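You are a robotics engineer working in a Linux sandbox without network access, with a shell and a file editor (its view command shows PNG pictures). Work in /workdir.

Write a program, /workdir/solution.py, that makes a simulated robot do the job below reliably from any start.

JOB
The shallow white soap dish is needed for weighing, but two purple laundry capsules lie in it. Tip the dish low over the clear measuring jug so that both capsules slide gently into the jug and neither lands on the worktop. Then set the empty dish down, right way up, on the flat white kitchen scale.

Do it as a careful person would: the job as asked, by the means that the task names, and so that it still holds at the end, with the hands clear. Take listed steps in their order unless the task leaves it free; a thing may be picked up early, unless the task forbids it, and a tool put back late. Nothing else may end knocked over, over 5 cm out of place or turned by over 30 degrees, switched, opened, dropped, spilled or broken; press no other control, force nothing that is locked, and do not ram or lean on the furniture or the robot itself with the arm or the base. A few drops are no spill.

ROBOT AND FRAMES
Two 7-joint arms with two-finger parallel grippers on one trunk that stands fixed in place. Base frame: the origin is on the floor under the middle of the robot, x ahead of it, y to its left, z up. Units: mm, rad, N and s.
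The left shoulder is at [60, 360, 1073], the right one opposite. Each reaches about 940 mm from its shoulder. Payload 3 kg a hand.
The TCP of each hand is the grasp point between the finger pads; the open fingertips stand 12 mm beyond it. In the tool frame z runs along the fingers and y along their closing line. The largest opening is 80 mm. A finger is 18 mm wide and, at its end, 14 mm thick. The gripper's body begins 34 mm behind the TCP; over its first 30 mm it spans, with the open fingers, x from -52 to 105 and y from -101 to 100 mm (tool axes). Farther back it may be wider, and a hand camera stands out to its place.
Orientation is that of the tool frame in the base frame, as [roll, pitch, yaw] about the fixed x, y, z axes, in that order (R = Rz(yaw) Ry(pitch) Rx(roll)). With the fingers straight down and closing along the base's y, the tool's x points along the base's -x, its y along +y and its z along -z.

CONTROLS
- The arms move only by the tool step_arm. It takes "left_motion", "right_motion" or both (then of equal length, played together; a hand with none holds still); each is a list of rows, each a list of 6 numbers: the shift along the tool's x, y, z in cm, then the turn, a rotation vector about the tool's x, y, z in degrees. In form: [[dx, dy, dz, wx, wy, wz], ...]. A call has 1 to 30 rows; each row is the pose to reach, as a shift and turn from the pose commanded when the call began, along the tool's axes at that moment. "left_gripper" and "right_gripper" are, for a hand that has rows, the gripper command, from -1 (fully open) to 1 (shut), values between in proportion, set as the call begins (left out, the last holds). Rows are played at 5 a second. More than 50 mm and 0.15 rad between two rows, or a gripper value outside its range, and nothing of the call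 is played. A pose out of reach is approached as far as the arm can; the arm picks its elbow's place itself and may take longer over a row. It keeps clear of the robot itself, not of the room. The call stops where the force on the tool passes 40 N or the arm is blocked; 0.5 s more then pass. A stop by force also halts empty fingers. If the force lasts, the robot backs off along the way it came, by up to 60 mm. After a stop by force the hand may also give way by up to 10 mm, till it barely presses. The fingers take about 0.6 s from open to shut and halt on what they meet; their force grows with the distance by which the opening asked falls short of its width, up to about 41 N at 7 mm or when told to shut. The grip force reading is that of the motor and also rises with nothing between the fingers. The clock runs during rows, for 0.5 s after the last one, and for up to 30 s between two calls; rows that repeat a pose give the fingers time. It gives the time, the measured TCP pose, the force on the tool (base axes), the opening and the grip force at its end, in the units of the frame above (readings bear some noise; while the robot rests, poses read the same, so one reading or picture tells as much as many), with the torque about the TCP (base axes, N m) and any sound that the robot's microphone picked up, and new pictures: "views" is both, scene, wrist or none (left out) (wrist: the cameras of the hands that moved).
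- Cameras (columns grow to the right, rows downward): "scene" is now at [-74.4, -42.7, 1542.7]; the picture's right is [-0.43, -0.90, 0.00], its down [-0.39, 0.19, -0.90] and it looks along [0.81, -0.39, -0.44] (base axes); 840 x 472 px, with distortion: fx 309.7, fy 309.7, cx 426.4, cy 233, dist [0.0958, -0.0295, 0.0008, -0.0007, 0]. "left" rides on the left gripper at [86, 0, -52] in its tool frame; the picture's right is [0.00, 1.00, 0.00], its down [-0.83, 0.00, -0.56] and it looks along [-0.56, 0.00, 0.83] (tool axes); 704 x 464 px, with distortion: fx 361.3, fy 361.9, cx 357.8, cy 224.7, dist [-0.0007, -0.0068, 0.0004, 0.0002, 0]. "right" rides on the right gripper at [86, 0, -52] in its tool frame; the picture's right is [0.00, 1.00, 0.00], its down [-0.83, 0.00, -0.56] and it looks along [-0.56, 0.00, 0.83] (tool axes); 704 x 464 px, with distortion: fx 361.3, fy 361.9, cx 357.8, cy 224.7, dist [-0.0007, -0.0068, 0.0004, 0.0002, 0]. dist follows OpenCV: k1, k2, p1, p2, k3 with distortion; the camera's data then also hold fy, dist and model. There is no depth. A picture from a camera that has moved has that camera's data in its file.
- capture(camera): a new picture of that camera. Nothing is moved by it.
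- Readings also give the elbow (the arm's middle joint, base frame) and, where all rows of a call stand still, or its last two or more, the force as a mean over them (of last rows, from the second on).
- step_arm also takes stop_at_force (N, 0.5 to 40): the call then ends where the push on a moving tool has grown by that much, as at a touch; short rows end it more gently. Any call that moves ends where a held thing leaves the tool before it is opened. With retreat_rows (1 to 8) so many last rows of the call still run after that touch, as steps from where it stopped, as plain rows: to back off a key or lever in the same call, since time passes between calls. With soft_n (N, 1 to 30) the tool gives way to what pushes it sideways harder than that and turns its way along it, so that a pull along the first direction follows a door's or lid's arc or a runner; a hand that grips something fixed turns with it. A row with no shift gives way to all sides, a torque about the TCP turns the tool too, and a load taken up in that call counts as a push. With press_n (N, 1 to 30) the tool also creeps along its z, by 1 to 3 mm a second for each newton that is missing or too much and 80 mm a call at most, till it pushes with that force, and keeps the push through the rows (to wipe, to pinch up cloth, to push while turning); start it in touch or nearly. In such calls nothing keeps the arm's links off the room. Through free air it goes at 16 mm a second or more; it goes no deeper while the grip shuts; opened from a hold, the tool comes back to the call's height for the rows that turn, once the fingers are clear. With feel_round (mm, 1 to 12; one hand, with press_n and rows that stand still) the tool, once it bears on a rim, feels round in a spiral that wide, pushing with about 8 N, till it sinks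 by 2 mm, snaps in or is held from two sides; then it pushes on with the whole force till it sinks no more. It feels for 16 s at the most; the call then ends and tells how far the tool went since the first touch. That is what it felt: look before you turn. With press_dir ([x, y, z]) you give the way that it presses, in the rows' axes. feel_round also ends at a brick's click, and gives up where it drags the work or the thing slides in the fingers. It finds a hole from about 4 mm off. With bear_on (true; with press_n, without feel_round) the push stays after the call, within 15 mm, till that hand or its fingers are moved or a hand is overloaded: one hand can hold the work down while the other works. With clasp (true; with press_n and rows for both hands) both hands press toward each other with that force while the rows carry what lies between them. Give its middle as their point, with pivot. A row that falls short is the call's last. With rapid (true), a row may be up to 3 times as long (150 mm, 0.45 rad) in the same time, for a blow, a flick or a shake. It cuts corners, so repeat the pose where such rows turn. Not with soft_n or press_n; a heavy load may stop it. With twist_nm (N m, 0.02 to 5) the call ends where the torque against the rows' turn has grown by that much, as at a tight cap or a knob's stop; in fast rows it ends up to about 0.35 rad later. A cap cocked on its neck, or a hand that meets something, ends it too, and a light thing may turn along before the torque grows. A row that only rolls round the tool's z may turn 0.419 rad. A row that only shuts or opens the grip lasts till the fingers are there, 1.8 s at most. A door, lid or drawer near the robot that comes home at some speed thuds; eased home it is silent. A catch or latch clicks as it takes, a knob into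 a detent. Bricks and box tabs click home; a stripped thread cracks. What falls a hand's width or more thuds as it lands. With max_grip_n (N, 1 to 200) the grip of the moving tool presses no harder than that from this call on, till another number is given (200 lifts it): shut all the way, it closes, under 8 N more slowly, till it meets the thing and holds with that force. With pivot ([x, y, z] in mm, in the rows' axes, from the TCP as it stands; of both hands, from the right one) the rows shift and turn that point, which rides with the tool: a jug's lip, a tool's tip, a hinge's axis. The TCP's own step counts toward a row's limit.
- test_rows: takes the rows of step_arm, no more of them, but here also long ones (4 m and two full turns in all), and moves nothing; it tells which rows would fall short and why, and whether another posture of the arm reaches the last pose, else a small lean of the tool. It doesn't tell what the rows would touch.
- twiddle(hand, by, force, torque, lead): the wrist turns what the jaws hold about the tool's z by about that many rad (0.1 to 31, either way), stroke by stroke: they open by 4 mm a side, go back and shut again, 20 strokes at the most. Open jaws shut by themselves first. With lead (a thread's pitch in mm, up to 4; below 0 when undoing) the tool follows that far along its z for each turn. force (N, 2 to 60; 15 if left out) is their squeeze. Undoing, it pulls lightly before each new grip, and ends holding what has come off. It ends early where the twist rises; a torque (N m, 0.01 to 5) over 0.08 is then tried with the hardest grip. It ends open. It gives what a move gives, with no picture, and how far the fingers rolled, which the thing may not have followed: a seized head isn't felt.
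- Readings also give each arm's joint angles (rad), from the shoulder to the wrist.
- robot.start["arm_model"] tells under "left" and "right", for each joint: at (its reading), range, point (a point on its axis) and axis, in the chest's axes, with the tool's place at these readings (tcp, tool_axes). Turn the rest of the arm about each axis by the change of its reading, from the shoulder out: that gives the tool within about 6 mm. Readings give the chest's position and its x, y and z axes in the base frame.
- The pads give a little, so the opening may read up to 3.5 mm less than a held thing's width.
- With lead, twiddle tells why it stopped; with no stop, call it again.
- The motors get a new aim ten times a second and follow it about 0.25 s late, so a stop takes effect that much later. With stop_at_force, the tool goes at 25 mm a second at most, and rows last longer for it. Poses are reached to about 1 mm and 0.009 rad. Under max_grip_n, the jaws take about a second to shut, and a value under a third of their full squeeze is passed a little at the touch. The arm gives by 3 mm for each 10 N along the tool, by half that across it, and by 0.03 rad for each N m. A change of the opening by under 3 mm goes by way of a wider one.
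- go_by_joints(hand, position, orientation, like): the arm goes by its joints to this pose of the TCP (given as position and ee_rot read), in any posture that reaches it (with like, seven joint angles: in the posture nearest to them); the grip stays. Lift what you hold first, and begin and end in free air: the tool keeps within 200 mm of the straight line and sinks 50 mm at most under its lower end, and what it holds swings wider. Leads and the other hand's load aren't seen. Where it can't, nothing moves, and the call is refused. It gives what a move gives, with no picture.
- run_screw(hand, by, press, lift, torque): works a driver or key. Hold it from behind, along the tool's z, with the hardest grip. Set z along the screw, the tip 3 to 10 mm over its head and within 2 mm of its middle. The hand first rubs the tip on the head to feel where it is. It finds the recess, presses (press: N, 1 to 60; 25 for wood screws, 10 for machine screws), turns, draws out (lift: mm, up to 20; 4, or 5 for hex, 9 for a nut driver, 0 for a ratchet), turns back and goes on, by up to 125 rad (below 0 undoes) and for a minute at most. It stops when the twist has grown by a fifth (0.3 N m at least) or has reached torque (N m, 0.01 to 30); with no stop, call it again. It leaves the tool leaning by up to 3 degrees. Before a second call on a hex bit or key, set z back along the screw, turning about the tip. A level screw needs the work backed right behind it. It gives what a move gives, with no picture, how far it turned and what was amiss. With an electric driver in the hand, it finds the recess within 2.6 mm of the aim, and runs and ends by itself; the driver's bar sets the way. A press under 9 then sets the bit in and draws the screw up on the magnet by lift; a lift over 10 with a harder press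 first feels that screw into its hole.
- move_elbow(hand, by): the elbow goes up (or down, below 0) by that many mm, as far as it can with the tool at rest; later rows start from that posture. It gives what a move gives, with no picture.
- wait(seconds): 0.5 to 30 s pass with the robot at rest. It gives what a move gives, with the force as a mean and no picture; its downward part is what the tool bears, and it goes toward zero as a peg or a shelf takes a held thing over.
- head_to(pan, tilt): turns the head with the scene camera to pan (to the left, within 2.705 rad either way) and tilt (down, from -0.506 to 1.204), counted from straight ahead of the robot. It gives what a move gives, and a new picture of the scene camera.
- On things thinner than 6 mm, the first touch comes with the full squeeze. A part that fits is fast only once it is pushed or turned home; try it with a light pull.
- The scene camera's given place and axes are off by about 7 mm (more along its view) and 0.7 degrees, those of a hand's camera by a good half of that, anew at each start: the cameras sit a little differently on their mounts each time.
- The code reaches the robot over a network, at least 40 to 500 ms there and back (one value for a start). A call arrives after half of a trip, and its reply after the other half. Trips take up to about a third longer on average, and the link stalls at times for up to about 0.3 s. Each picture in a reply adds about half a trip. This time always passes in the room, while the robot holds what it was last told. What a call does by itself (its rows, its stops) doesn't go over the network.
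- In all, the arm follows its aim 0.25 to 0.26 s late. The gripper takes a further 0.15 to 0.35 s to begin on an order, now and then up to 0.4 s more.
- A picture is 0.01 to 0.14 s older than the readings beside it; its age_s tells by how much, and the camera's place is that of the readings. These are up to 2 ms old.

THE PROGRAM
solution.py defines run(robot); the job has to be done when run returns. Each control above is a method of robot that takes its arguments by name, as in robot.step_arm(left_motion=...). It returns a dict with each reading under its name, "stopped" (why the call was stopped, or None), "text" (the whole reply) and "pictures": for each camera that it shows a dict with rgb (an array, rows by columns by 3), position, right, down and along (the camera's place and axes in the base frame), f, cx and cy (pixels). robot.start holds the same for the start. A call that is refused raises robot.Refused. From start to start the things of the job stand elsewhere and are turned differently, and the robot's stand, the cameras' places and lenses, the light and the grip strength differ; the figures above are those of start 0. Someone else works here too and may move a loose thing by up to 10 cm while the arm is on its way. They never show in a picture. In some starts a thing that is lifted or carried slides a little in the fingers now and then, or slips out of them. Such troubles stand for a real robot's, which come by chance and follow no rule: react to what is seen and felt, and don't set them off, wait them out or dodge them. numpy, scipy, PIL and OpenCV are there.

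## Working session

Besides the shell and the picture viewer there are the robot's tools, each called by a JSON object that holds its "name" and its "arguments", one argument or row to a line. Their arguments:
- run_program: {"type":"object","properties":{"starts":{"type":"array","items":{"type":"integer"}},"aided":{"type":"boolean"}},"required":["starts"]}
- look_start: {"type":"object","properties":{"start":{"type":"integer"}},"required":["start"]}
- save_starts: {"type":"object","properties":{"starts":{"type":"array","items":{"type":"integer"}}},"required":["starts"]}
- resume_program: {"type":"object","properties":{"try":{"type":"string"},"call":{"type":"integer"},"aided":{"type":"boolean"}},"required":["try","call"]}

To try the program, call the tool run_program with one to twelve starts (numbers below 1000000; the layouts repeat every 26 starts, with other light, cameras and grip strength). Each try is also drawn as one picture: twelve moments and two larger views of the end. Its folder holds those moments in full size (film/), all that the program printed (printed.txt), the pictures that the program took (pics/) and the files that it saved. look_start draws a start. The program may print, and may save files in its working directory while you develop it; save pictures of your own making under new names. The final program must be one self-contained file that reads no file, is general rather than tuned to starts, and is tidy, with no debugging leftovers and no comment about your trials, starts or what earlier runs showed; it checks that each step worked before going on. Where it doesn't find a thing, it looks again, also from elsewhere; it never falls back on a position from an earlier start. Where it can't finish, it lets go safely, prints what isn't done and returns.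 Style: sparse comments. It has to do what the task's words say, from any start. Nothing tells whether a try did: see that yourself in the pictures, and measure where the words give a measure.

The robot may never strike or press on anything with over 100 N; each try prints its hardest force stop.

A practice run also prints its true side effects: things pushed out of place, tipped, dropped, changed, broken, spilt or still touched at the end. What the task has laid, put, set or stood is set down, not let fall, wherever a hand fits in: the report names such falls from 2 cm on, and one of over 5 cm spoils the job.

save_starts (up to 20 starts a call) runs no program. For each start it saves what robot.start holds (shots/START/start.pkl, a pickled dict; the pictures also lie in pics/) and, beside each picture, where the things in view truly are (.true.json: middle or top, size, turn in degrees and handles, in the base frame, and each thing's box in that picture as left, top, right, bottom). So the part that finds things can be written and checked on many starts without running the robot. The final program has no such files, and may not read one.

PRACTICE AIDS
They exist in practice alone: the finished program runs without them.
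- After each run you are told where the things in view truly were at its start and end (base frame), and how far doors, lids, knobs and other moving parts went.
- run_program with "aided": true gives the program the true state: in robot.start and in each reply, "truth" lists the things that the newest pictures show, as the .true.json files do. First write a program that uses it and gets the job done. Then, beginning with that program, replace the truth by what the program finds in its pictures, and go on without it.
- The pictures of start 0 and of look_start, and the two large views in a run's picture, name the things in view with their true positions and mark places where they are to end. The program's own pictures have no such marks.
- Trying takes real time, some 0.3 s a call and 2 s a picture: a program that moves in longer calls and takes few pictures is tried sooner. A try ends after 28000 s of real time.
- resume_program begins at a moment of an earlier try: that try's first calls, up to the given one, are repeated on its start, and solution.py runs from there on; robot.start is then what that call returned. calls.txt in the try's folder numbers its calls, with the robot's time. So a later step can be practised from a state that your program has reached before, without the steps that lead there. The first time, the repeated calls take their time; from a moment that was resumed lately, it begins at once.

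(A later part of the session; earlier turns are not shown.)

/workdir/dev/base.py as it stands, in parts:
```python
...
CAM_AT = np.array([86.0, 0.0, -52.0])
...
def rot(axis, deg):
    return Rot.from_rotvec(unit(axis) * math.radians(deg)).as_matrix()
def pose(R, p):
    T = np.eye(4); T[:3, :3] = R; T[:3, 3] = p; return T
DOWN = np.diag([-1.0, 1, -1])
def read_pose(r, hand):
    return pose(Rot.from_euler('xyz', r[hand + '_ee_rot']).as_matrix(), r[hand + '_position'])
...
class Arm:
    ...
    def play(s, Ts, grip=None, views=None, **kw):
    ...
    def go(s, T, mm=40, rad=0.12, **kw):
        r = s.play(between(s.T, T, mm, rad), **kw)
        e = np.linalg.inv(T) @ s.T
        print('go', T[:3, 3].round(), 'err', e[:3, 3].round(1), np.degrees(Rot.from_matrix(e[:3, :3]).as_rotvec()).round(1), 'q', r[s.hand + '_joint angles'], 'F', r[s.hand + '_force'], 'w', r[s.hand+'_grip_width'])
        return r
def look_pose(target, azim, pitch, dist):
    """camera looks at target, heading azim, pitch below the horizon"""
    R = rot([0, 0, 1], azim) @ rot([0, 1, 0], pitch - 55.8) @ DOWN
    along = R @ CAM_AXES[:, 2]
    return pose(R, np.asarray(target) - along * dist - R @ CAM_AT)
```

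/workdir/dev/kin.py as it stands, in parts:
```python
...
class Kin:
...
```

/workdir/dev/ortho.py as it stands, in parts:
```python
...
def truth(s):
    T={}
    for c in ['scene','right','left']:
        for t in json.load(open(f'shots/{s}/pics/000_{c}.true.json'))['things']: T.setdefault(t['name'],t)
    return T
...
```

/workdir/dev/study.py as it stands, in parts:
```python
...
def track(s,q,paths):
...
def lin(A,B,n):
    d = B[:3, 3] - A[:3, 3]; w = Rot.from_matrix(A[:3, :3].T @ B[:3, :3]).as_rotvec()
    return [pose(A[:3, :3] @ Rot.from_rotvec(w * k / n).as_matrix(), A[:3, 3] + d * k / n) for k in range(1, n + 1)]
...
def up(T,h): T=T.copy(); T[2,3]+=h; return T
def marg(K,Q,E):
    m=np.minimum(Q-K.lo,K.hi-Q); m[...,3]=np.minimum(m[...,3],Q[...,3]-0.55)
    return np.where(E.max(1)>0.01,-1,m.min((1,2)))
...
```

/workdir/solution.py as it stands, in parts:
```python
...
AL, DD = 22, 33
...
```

View /workdir/pics/a.png

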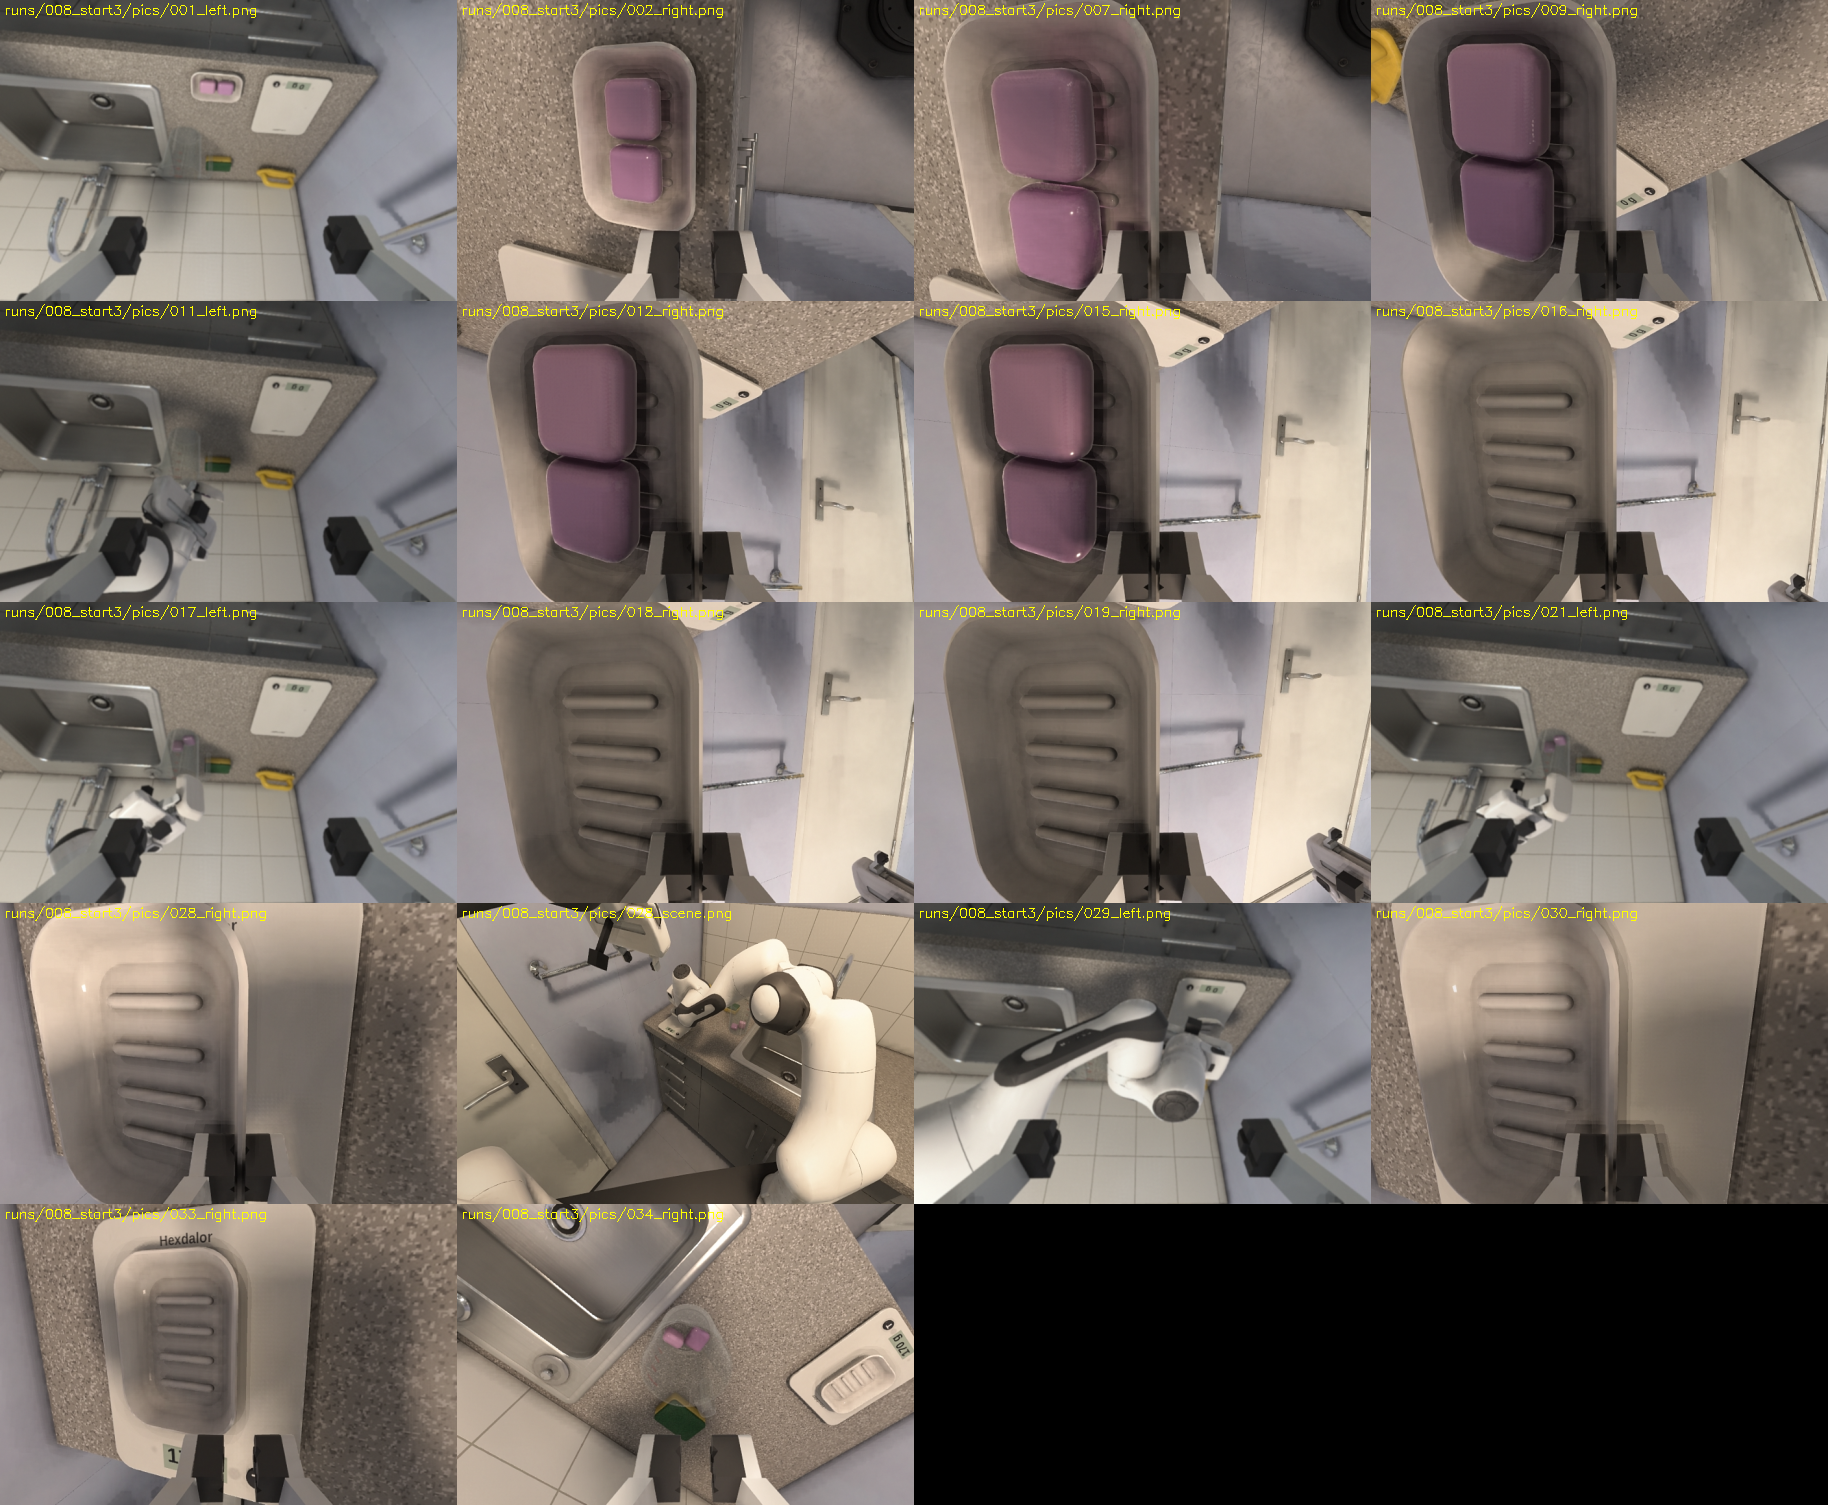

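```bash
cd /workdir; sed -n '1,/^np.set_printoptions/p' dev/study.py > dev/studylib.py; cat > dev/study2.py <<'E'
import sys; sys.path.insert(0,'dev')
from studylib import *
def grasp(c,al,yg): return pose(rot(Y,-18)@rot(X,c*al)@rot(Z,-90*c)@DOWN,[-42.5,yg,21.5])
def turn(A,B,n,way):
    # yaw route chosen
    a=math.degrees(math.atan2(B[1,0],B[0,0])-math.atan2(A[1,0],A[0,0])); a=(a+180)%360-180
    if way: a-=360*np.sign(a)
    out=[]
    B0=pose(rot(Z,-a)@B[:3,:3],B[:3,3])
    for k,T in enumerate(lin(A,B0,n)): out.append(pose(rot(Z,a*(k+1)/n)@T[:3,:3],T[:3,3]))
    return out
fmt=lambda azs,m:' '.join(f'{a}:{x:.2f}' for a,x in zip(azs,m) if x>0)
for sn in [0,2,3,5,8,13,18]:
    st=pickle.load(open(f'shots/{sn}/start.pkl','rb')); T=truth(sn)
    D=np.array(T['soap dish']['centre']); D[2]=910; y=T['soap dish']['yaw']
    J=np.array(T['measuring jug']['centre'])-10*rot(Z,T['measuring jug']['yaw'])[:,0]; J[2]=1055
    S=np.array(T['kitchen scale pan']['top'])
    print('== start',sn,D,J,S)
    for hand in ['right'] if y==45 else ['left']:
      K=Kin(st,hand)
      for c,al,way in [(-1,15,0),(-1,0,0),(-1,-12,0),(-1,-25,0),(1,25,0),(1,25,1),(1,10,1),(1,0,0),(1,-20,0)]:
          yg=-c*al*0.6
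          G=grasp(c,al,yg); W=pose(rot(Z,y-90),D)
          Q,E,P=track(K,K.at,[turn(read_pose(st,hand),up(W,70)@G,30,way)+lin(up(W,70)@G,W@G,3)+lin(W@G,up(W,180)@G,5)])
          m=marg(K,Q,E)[0]
          if m<0: continue
          print(hand,c,al,way,'grasp margin %.2f'%m,Q[0,32], 'cam', (G@np.r_[CAM_AT,1])[:3].round())
          paths=[];azs=np.arange(-180,180,15)
          for az in azs:
              at=lambda ph:pose(rot(Z,az)@rot(Y,ph),J-15*rot(Z,az)[:,0]+[0,0,8+24*max(0,math.cos(math.radians(ph)))])@pose(np.eye(3),[-45,0,-24])
              paths.append([w@G for w in lin(up(W,180),at(30),14)+[at(p) for p in range(40,101,10)]])
          Q2,E2,P2=track(K,Q[0,-1],paths); m2=marg(K,Q2,E2); print('    pour ',fmt(azs,m2))
          b=m2.argmax()
          if m2[b]<0: continue
          print('       best',azs[b],Q2[b,-1],'elbow',P2[b,-1,3].round(),'wrist',P2[b,-1,4].round())
          W0=paths[b][13]@np.linalg.inv(G)
          paths=[[w@G for w in lin(W0,pose(rot(Z,az),S+[0,0,60]),14)+[pose(rot(Z,az),S+[0,0,h]) for h in (30,0)]] for az in azs[::2]]
          Q3,E3,P3=track(K,Q2[b,13],paths); m3=marg(K,Q3,E3); print('    place',fmt(azs[::2],m3))
E
python3 dev/study2.py
```

```text
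== start 0 [ 701. -148.  910.] [ 836.12 -319.16 1055.  ] [897. -62. 928.]
right -1 15 0 grasp margin 0.76 [ 0.28  0.61  0.24  1.56 -0.54  1.22  0.  ] cam [-65. -61.  90.]
    pour  90:0.57 105:0.35 120:0.06
       best 90 [ 0.3   0.76  0.04  1.12 -1.45  1.6  -2.78] elbow [ 324. -275. 1245.] wrist [ 694. -149. 1205.]
    place 30:0.37 60:0.44
right -1 0 0 grasp margin 1.00 [ 0.23  0.45  0.22  1.85 -0.55  0.81  0.02] cam [-59. -86.  71.]
    pour  
right -1 -12 0 grasp margin 0.96 [ 0.21  0.38  0.17  2.03 -0.58  0.48  0.03] cam [ -53. -102.   53.]
    pour  -105:0.38 -90:0.53
       best -90 [-0.57  0.79  0.61  1.21  1.07  1.31 -0.31] elbow [ 315. -469. 1246.] wrist [ 704. -496. 1202.]
    place -30:0.26 0:0.41
right -1 -25 0 grasp margin 0.68 [ 0.27  0.35  0.04  2.18 -0.64  0.11  0.06] cam [ -46. -115.   32.]
    pour  -135:0.07 -120:0.46 -105:0.79 -90:0.91 -75:0.66
       best -90 [-0.64  0.61  0.65  1.5   1.27  1.05 -0.46] elbow [ 278. -462. 1293.] wrist [ 662. -464. 1210.]
    place -60:0.38 -30:0.63 0:0.53
right 1 25 1 grasp margin 0.18 [ 0.34  0.35 -0.02  2.19 -0.56  0.1  -3.14] cam [-68.  41. 101.]
    pour  -90:0.03 -75:0.10
       best -75 [-0.48  0.76  0.42  1.2   1.19  1.42 -3.51] elbow [ 316. -455. 1251.] wrist [ 703. -505. 1203.]
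    place -60:0.30
right 1 10 1 grasp margin 0.29 [ 0.33  0.38  0.06  2.01 -0.5   0.51 -3.16] cam [-63.  70.  84.]
    pour  -105:0.10 -90:0.20
       best -90 [-0.49  0.8   0.47  1.14  1.13  1.4  -3.45] elbow [ 323. -457. 1240.] wrist [ 712. -501. 1202.]
    place 
== start 2 [535. 170. 910.] [ 694.52  134.01 1055.  ] [613. 370. 928.]
left -1 15 0 grasp margin 0.35 [ 0.06 -0.07  0.42  2.68  0.76  0.17  1.29] cam [-65. -61.  90.]
    pour  -180:0.39 -165:0.27 -150:0.18 -135:0.16 -120:0.22 -105:0.13
       best -180 [ 0.32  0.11  0.17  2.05 -1.99  0.83  0.65] elbow [ 166.  311. 1378.] wrist [ 488.  139. 1233.]
    place -180:0.48 -150:0.47 -120:0.46 -90:0.46 -60:0.46 -30:0.47 0:0.48 60:0.23 90:0.55 120:0.52 150:0.50
left 1 25 0 grasp margin 0.61 [ 0.37  0.05  0.21  2.43 -0.77  0.83 -0.34] cam [-68.  41. 101.]
    pour  -120:0.18 -105:0.61 -90:0.77 -75:0.69 -60:0.07 150:0.30 165:0.49
       best -90 [ 0.68  0.46 -0.01  1.58 -1.35  1.72 -2.58] elbow [ 228.  225. 1319.] wrist [ 525.  -12. 1218.]
    place -30:0.47 0:0.59 30:0.81 60:0.93 90:0.99
left 1 0 0 grasp margin 0.39 [ 0.39 -0.06  0.    2.65 -0.43  0.28 -0.78] cam [-59.  86.  71.]
    pour  -120:0.24 -105:0.50 -90:0.29 60:0.60 75:0.64 90:0.64 105:0.64 120:0.64 135:0.63
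       best 120 [-0.07  0.13  0.27  2.04  1.87  0.88 -0.66] elbow [ 180.  346. 1377.] wrist [ 536.  268. 1232.]
    place -180:0.59 -150:0.20 -60:0.50 -30:0.56 0:0.48 30:0.55 60:0.70 90:0.75 120:0.74 150:0.73
left 1 -20 0 grasp margin 0.31 [ 1.31 -0.11 -0.86  2.69  0.82  0.14 -1.98] cam [-49. 111.  40.]
    pour  30:0.31 45:0.50 60:0.50 75:0.50 90:0.50 105:0.49 120:0.47
       best 45 [ 0.26  0.65 -0.37  1.33  1.45  2.03 -0.53] elbow [ 311.  325. 1279.] wrist [ 698.  355. 1217.]
    place -180:0.55 -150:0.24 -90:0.04 -60:0.39 -30:0.78 0:0.57 30:0.43 60:0.47 90:0.63 120:0.84 150:0.82
== start 3 [ 609. -156.  910.] [ 715.73 -381.75 1055.  ] [805. -70. 928.]
right -1 15 0 grasp margin 1.03 [ 0.22  0.38  0.33  1.94 -0.54  1.11  0.11] cam [-65. -61.  90.]
    pour  -180:0.43 -165:0.58 -150:0.49 -135:0.43 -120:0.41 -105:0.44 -90:0.47 45:0.11 60:0.68 75:0.77 90:0.46 105:0.13
       best 75 [ 0.23  0.47  0.09  1.57 -1.34  1.8  -2.59] elbow [ 268. -303. 1318.] wrist [ 629. -183. 1220.]
    place -30:0.08 0:0.76 30:0.87 60:0.83 90:0.78 120:0.21
right -1 0 0 grasp margin 0.85 [ 0.16  0.24  0.32  2.18 -0.59  0.72  0.13] cam [-59. -86.  71.]
    pour  -150:0.76 -135:0.81 -120:0.86 -105:0.91 -90:0.91 -75:0.54 75:0.64 90:0.46 105:0.21
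       best -105 [-0.59  0.38  0.29  1.72  1.33  1.5  -0.51] elbow [ 231. -446. 1338.] wrist [ 591. -552. 1221.]
    place -60:0.13 -30:0.71 0:0.92 30:0.93 60:0.84
right -1 -12 0 grasp margin 0.69 [ 0.11  0.17  0.3   2.34 -0.69  0.41  0.19] cam [ -53. -102.   53.]
    pour  -135:0.85 -120:0.86 -105:0.86 -90:0.85 -75:0.85 -60:0.49 75:0.10 90:0.43 105:0.20
       best -120 [-0.53  0.11  0.3   2.07  1.73  1.06 -0.65] elbow [ 170. -396. 1378.] wrist [ 524. -475. 1228.]
    place -60:0.69 -30:0.96 0:1.04 30:0.92 60:0.58
right -1 -25 0 grasp margin 0.54 [ 0.06  0.17  0.23  2.41 -1.11  0.09  0.52] cam [ -46. -115.   32.]
    pour  -120:0.67 -105:0.67 -90:0.66 -75:0.66 -60:0.66 -45:0.43
       best -120 [-0.67  0.02  0.51  2.17  1.99  0.85 -0.78] elbow [ 146. -377. 1387.] wrist [ 504. -431. 1234.]
    place -90:0.60 -60:0.97 -30:0.94 0:0.92 30:0.77
right 1 25 1 grasp margin 0.25 [ 0.42  0.16 -0.12  2.43 -0.97  0.04 -2.73] cam [-68.  41. 101.]
    pour  -180:0.47 150:0.26 165:0.49
       best 165 [ 0.31  0.08 -0.17  2.09 -1.91  0.9   0.62] elbow [ 166. -341. 1381.] wrist [ 526. -292. 1231.]
    place -90:0.53 -60:0.58 -30:0.19
right 1 10 1 grasp margin 0.35 [ 0.37  0.17  0.05  2.32 -0.59  0.43 -3.02] cam [-63.  70.  84.]
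    pour  150:0.55 165:0.52
       best 150 [ 0.62  0.09 -0.51  2.1  -1.91  0.85  0.66] elbow [ 164. -336. 1382.] wrist [ 526. -303. 1233.]
    place -60:0.61 -30:0.15 0:0.38 30:0.47 60:0.32
== start 5 [498. 270. 910.] [ 661.35  259.99 1055.  ] [576. 470. 928.]
left -1 15 0 grasp margin 0.19 [ 0.06 -0.25  0.23  2.84  0.94  0.27  0.94] cam [-65. -61.  90.]
    pour  -180:0.45 -165:0.45 -150:0.45 -135:0.45 -120:0.44 -105:0.44 -90:0.43
       best -165 [ 0.18 -0.04  0.17  2.24 -1.9   0.93  0.66] elbow [ 123.  334. 1392.] wrist [ 461.  211. 1233.]
    place -180:0.89 -150:0.88 -120:0.88 -90:0.87 -60:0.87 -30:0.70 0:0.52 90:0.54 120:0.74 150:0.90
left -1 0 0 grasp margin 0.16 [-0.32 -0.29  0.67  2.88  0.36  0.21  1.58] cam [-59. -86.  71.]
    pour  -165:0.42 -150:0.43 -135:0.43 -120:0.43 -105:0.43 -90:0.43 -75:0.43 -60:0.09
       best -105 [ 0.21  0.33  0.36  1.78 -1.4   1.8   0.58] elbow [ 227.  295. 1346.] wrist [ 539.   90. 1226.]
    place -180:1.18 -150:1.18 -120:1.07 -90:0.89 -60:0.69 -30:0.52 0:0.41 90:0.71 120:0.94 150:1.11
left -1 -12 0 grasp margin 0.16 [-0.63 -0.4   1.04  2.84  0.1   0.31  1.92] cam [ -53. -102.   53.]
    pour  -150:0.43 -135:0.43 -120:0.44 -105:0.44 -90:0.45 -75:0.45 -60:0.45
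       best -75 [ 0.12  0.57  0.54  1.48 -1.38  2.19  0.63] elbow [ 283.  290. 1301.] wrist [ 591.   59. 1227.]
    place -180:0.98 -150:0.94 -120:0.87 -90:0.73 -60:0.54 -30:0.40 0:0.34 120:1.01 150:1.00
left 1 25 0 grasp margin 0.34 [ 0.34 -0.17  0.04  2.7  -0.87  0.7  -0.41] cam [-68.  41. 101.]
    pour  -105:0.38 -90:0.51 -75:0.52 -60:0.53 -45:0.53 75:0.34 90:0.46 105:0.47 120:0.52 135:0.63 150:0.63 165:0.64
       best 165 [ 0.09 -0.08 -0.07  2.28  2.07  0.8  -0.72] elbow [ 116.  361. 1395.] wrist [ 476.  353. 1237.]
    place -180:0.92 -150:0.59 -120:0.24 0:0.46 30:0.63 60:0.82 90:0.84 120:0.87 150:0.90
left 1 0 0 grasp margin 0.17 [ 0.44 -0.25 -0.3   2.86 -0.52  0.23 -0.94] cam [-59.  86.  71.]
    pour  -105:0.27 -90:0.43 -75:0.43 -60:0.17 45:0.29 60:0.44 75:0.44 90:0.44 105:0.45 120:0.45 135:0.45 150:0.44
       best 120 [ 0.17  0.01 -0.25  2.19  1.73  1.13 -0.63] elbow [ 144.  366. 1389.] wrist [ 502.  394. 1230.]
    place -180:0.77 -150:0.39 -60:0.28 -30:0.52 0:0.41 30:0.43 60:0.55 90:0.73 120:0.92 150:1.09
left 1 -20 0 grasp margin 0.12 [ 1.04 -0.42 -1.03  2.91 -0.07  0.14 -1.57] cam [-49. 111.  40.]
    pour  -105:0.10 -90:0.31 30:0.37 45:0.36 60:0.36 75:0.36 90:0.35 105:0.35 120:0.34
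       best 30 [ 0.16  0.85 -0.61  1.04  1.47  2.54 -0.63] elbow [ 347.  361. 1230.] wrist [ 724.  469. 1225.]
    place -180:0.59 -60:0.15 0:0.51 30:0.36 60:0.34 90:0.50 120:0.64 150:0.73
== start 8 [ 671. -178.  910.] [ 786.7  -406.58 1055.  ] [868. -91. 928.]
right -1 15 0 grasp margin 0.92 [ 0.24  0.49  0.24  1.76 -0.54  1.14  0.01] cam [-65. -61.  90.]
    pour  60:0.03 75:0.68 90:0.47 105:0.17
       best 75 [ 0.24  0.69  0.    1.23 -1.36  1.74 -2.72] elbow [ 317. -298. 1264.] wrist [ 695. -206. 1210.]
    place 0:0.36 30:0.71 60:0.75 90:0.52
right -1 0 0 grasp margin 0.93 [ 0.19  0.35  0.22  2.02 -0.56  0.74  0.02] cam [-59. -86.  71.]
    pour  -120:0.27 -105:0.41 -90:0.40 90:0.44 105:0.19
       best 90 [ 0.3   0.73 -0.12  1.17 -1.29  1.7  -2.79] elbow [ 322. -288. 1253.] wrist [ 704. -208. 1208.]
    place -30:0.26 0:0.50 30:0.48 60:0.40
right -1 -12 0 grasp margin 0.83 [ 0.17  0.28  0.17  2.18 -0.6   0.41  0.03] cam [ -53. -102.   53.]
    pour  -135:0.57 -120:0.71 -105:0.82 -90:0.79 -75:0.34
       best -105 [-0.65  0.48  0.42  1.61  1.37  1.24 -0.48] elbow [ 249. -462. 1319.] wrist [ 619. -544. 1216.]
    place -60:0.23 -30:0.65 0:0.72 30:0.53
right -1 -25 0 grasp margin 0.62 [ 0.25  0.27  0.01  2.31 -0.69  0.05  0.08] cam [ -46. -115.   32.]
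    pour  -120:0.83 -105:0.83 -90:0.83 -75:0.78 -60:0.29
       best -120 [-0.94  0.33  0.87  1.89  1.8   0.66 -0.77] elbow [ 201. -447. 1354.] wrist [ 574. -455. 1233.]
    place -90:0.03 -60:0.70 -30:0.88 0:0.80 30:0.33
right 1 25 1 grasp margin 0.11 [ 0.4   0.26 -0.13  2.33 -0.51  0.03 -3.2 ] cam [-68.  41. 101.]
    pour  
right 1 10 1 grasp margin 0.25 [ 0.35  0.28  0.01  2.17 -0.5   0.44 -3.18] cam [-63.  70.  84.]
    pour  -105:0.03 -90:0.10 -75:0.07
       best -90 [-0.48  0.67  0.18  1.28  1.28  1.63 -3.55] elbow [ 297. -466. 1271.] wrist [ 665. -587. 1210.]
    place -60:0.04
== start 13 [ 573. -276.  910.] [ 736.59 -438.66 1055.  ] [ 769. -190.  928.]
right -1 15 0 grasp margin 0.76 [ 0.25  0.14  0.09  2.28 -0.52  0.91 -0.04] cam [-65. -61.  90.]
    pour  -180:0.43 -165:0.28 -105:0.09 60:0.67 75:0.63 90:0.30
       best 60 [ 0.39  0.71 -0.28  1.22 -1.12  1.87 -2.71] elbow [ 315. -280. 1260.] wrist [ 701. -221. 1211.]
    place -60:0.41 -30:0.91 0:1.07 30:1.00 60:0.94 90:0.40
right -1 0 0 grasp margin 0.56 [ 0.21  0.03  0.05  2.48 -0.55  0.54 -0.06] cam [-59. -86.  71.]
    pour  -165:0.55 -150:0.60 -135:0.65 -120:0.72 -105:0.79 -90:0.65 75:0.55 90:0.29 105:0.03
       best -105 [-0.48  0.49  0.08  1.53  1.34  1.63 -0.47] elbow [ 260. -458. 1312.] wrist [ 610. -609. 1218.]
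    place -90:0.50 -60:0.80 -30:0.82 0:0.83 30:0.84 60:0.86
right -1 -12 0 grasp margin 0.42 [ 0.16 -0.01  0.02  2.61 -0.6   0.23 -0.07] cam [ -53. -102.   53.]
    pour  -150:0.62 -135:0.63 -120:0.63 -105:0.63 -90:0.62 -75:0.61 90:0.24 105:0.00
       best -135 [-0.42  0.12  0.17  2.04  1.9   0.87 -0.7 ] elbow [ 175. -395. 1377.] wrist [ 529. -481. 1232.]
    place -120:0.39 -90:0.87 -60:0.94 -30:0.96 0:0.98 30:1.00
right -1 -25 0 grasp margin 0.29 [ 0.11 -0.01  0.04  2.75 -0.27 -0.13 -0.43] cam [ -46. -115.   32.]
    pour  -135:0.47 -120:0.47 -105:0.47 -90:0.47 -75:0.46 -60:0.46
       best -135 [-0.64  0.07  0.48  2.08  2.22  0.63 -0.92] elbow [ 160. -386. 1383.] wrist [ 523. -439. 1242.]
    place -120:0.72 -90:1.10 -60:0.89 -30:0.75 0:0.86 30:0.88
right 1 25 1 grasp margin 0.32 [ 0.81  0.02 -0.78  2.68 -0.89 -0.12 -3.04] cam [-68.  41. 101.]
    pour  165:0.33
       best 165 [ 1.26  0.87 -1.61  1.96 -1.63  0.11  0.91] elbow [ 213. -157. 1279.] wrist [ 561. -337. 1247.]
    place -120:0.40 -90:0.45 -60:0.51
right 1 10 1 grasp margin 0.31 [ 0.78 -0.01 -0.59  2.59 -0.61  0.29 -3.2 ] cam [-63.  70.  84.]
    pour  150:0.37 165:0.01
       best 150 [ 1.24  1.18 -1.65  2.17 -0.28 -0.21 -0.14] elbow [ 231. -112. 1199.] wrist [ 527. -368. 1168.]
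    place -120:0.31 -90:0.43 -60:0.44 0:0.38 30:0.36 60:0.31 90:0.19
== start 18 [ 658. -135.  910.] [ 827.01 -288.98 1055.  ] [855. -49. 928.]
right -1 15 0 grasp margin 0.93 [ 0.29  0.52  0.27  1.71 -0.54  1.18  0.07] cam [-65. -61.  90.]
    pour  90:0.56 105:0.39 120:0.10
       best 90 [ 0.35  0.77  0.03  1.11 -1.43  1.64 -2.78] elbow [ 321. -262. 1243.] wrist [ 685. -119. 1205.]
    place 0:0.26 30:0.67 60:0.74 90:0.54
right -1 0 0 grasp margin 1.00 [ 0.24  0.37  0.25  1.98 -0.57  0.78  0.09] cam [-59. -86.  71.]
    pour  
right -1 -12 0 grasp margin 0.86 [ 0.22  0.3   0.21  2.15 -0.64  0.46  0.13] cam [ -53. -102.   53.]
    pour  -120:0.18 -105:0.43 -90:0.57 -75:0.29
       best -90 [-0.57  0.74  0.63  1.31  1.1   1.26 -0.34] elbow [ 307. -461. 1261.] wrist [ 696. -466. 1205.]
    place -60:0.08 -30:0.59 0:0.60 30:0.55
right -1 -25 0 grasp margin 0.68 [ 0.26  0.27  0.07  2.27 -0.85  0.11  0.3 ] cam [ -46. -115.   32.]
    pour  -135:0.01 -120:0.33 -105:0.81 -90:0.86 -75:0.75 -60:0.26
       best -90 [-0.66  0.59  0.72  1.57  1.29  0.99 -0.49] elbow [ 272. -456. 1302.] wrist [ 654. -434. 1212.]
    place -60:0.67 -30:0.87 0:0.81 30:0.40
right 1 25 1 grasp margin 0.25 [ 0.43  0.27 -0.09  2.29 -0.72  0.08 -2.95] cam [-68.  41. 101.]
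    pour  -75:0.07
       best -75 [-0.39  0.68  0.32  1.3   1.28  1.41 -3.56] elbow [ 310. -435. 1270.] wrist [ 695. -474. 1206.]
    place -60:0.32
right 1 10 1 grasp margin 0.34 [ 0.39  0.3   0.04  2.14 -0.53  0.49 -3.08] cam [-63.  70.  84.]
    pour  -105:0.06 -90:0.16 -75:0.14
       best -90 [-0.43  0.73  0.42  1.24  1.2   1.37 -3.49] elbow [ 315. -441. 1259.] wrist [ 703. -470. 1206.]
    place 
```

```bash
cd /workdir; cat > dev/ex5.py <<'E'
X, Y, Z = np.eye(3)
import json
def things(r):
    tr = r['truth']
    if isinstance(tr, dict): tr = tr['things']
    return tr
KN = {}
def show(r, tag):
    for t in things(r): KN[t['name']] = t
    print(tag, r.get('t'), [(t['name'][:4], t.get('centre', t.get('top')), t.get('yaw'), t.get('tilt')) for t in things(r) if t['name'] in ('soap dish','laundry capsule','measuring jug','kitchen scale pan')], [l for l in r['text'].split('\n') if 'sound' in l or 'hear' in l], r.get('right_grip_width'))
def run(robot):
    L = json.load(open('/tmp/params.json')); DD, LAT = L.pop(0); json.dump(L, open('/tmp/params.json', 'w'))
    print('PARAM', DD, LAT)
    show(robot.start, 'start')
    a = Arm(robot, 'right'); b = Arm(robot, 'left')
    AL = 20
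    G = pose(rot(Y, -18) @ rot(X, -AL) @ rot(Z, 90) @ DOWN, [-42.5, 10, 21.5])
    def dish(): D = KN['soap dish']['centre']; return pose(rot(Z, (KN['soap dish']['yaw'] + 45) % 180 - 135), [D[0], D[1], 910])
    def jug(): return np.array(KN['measuring jug']['centre']) - 10 * rot(Z, KN['measuring jug']['yaw'])[:, 0]
    S = np.array(KN['kitchen scale pan']['top'])
    b.go(look_pose((jug() + S) / 2 + [0, 0, 30], -38, 35, 680))
    show(a.go(dish() @ pose(np.eye(3), [-22, 0, 66]) @ G, grip=1 - 2 * 12 / 80, views='wrist'), 'pre')
    Wd = dish()
    a.go(Wd @ pose(np.eye(3), [-22, 0, 66]) @ G)
    a.go(Wd @ G, mm=10, stop_at_force=6)
    a.play([a.T] * 5, grip=1)
    W = Wd.copy(); W[2, 3] += 180
    show(a.go(W @ G, mm=20, views='wrist'), 'lift')
    az = 80
    lip = pose(np.eye(3), [-45, 0, -24])
    def at(phi, h):
        J = jug()
        p = np.array([J[0], J[1], 1055 + h]) + rot(Z, az) @ [-DD, LAT, 0]
        return pose(rot(Z, az) @ rot(Y, phi), p) @ lip @ G
    a.go(at(25, 45), mm=20, rad=0.1)
    show(robot.capture(camera='left'), 'over')
    a.go(at(25, 45), mm=20, rad=0.1)
    for phi in [60, 70, 80, 90, 100]:
        r = a.go(at(phi, 6 + 24 * max(0, math.cos(math.radians(phi))) + max(0, phi - 85)), mm=15, rad=0.03 if phi > 60 else 0.08, views='wrist')
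        show(r, phi)
    show(robot.capture(camera='left'), 'END')
    a.go(at(25, 45), mm=20, rad=0.1)
    S = np.array(KN['kitchen scale pan']['top'])
    W = pose(rot(Z, 45), S + [0, 0, 50])
    a.go(pose(rot(Z, 60), (S + jug()) / 2 * [1, 1, 0] + [-50, 0, 1090]) @ G)
    show(a.go(W @ G, views='wrist'), 'hover')
    W[2, 3] = S[2] - 6
    a.go(W @ G, mm=4, stop_at_force=3)
    a.play([a.T] * 5, grip=1 - 2 * 12 / 80)
    W[2, 3] = S[2]
    show(a.go(W @ pose(np.eye(3), [-22, 0, 66]) @ G, mm=15, views='wrist'), 'off')
E
cat dev/base.py dev/ex5.py > solution.py; echo '[[15,0],[0,0],[-15,0],[35,0],[15,15],[15,-15]]' > /tmp/params.json
```

```text
(no output)
```

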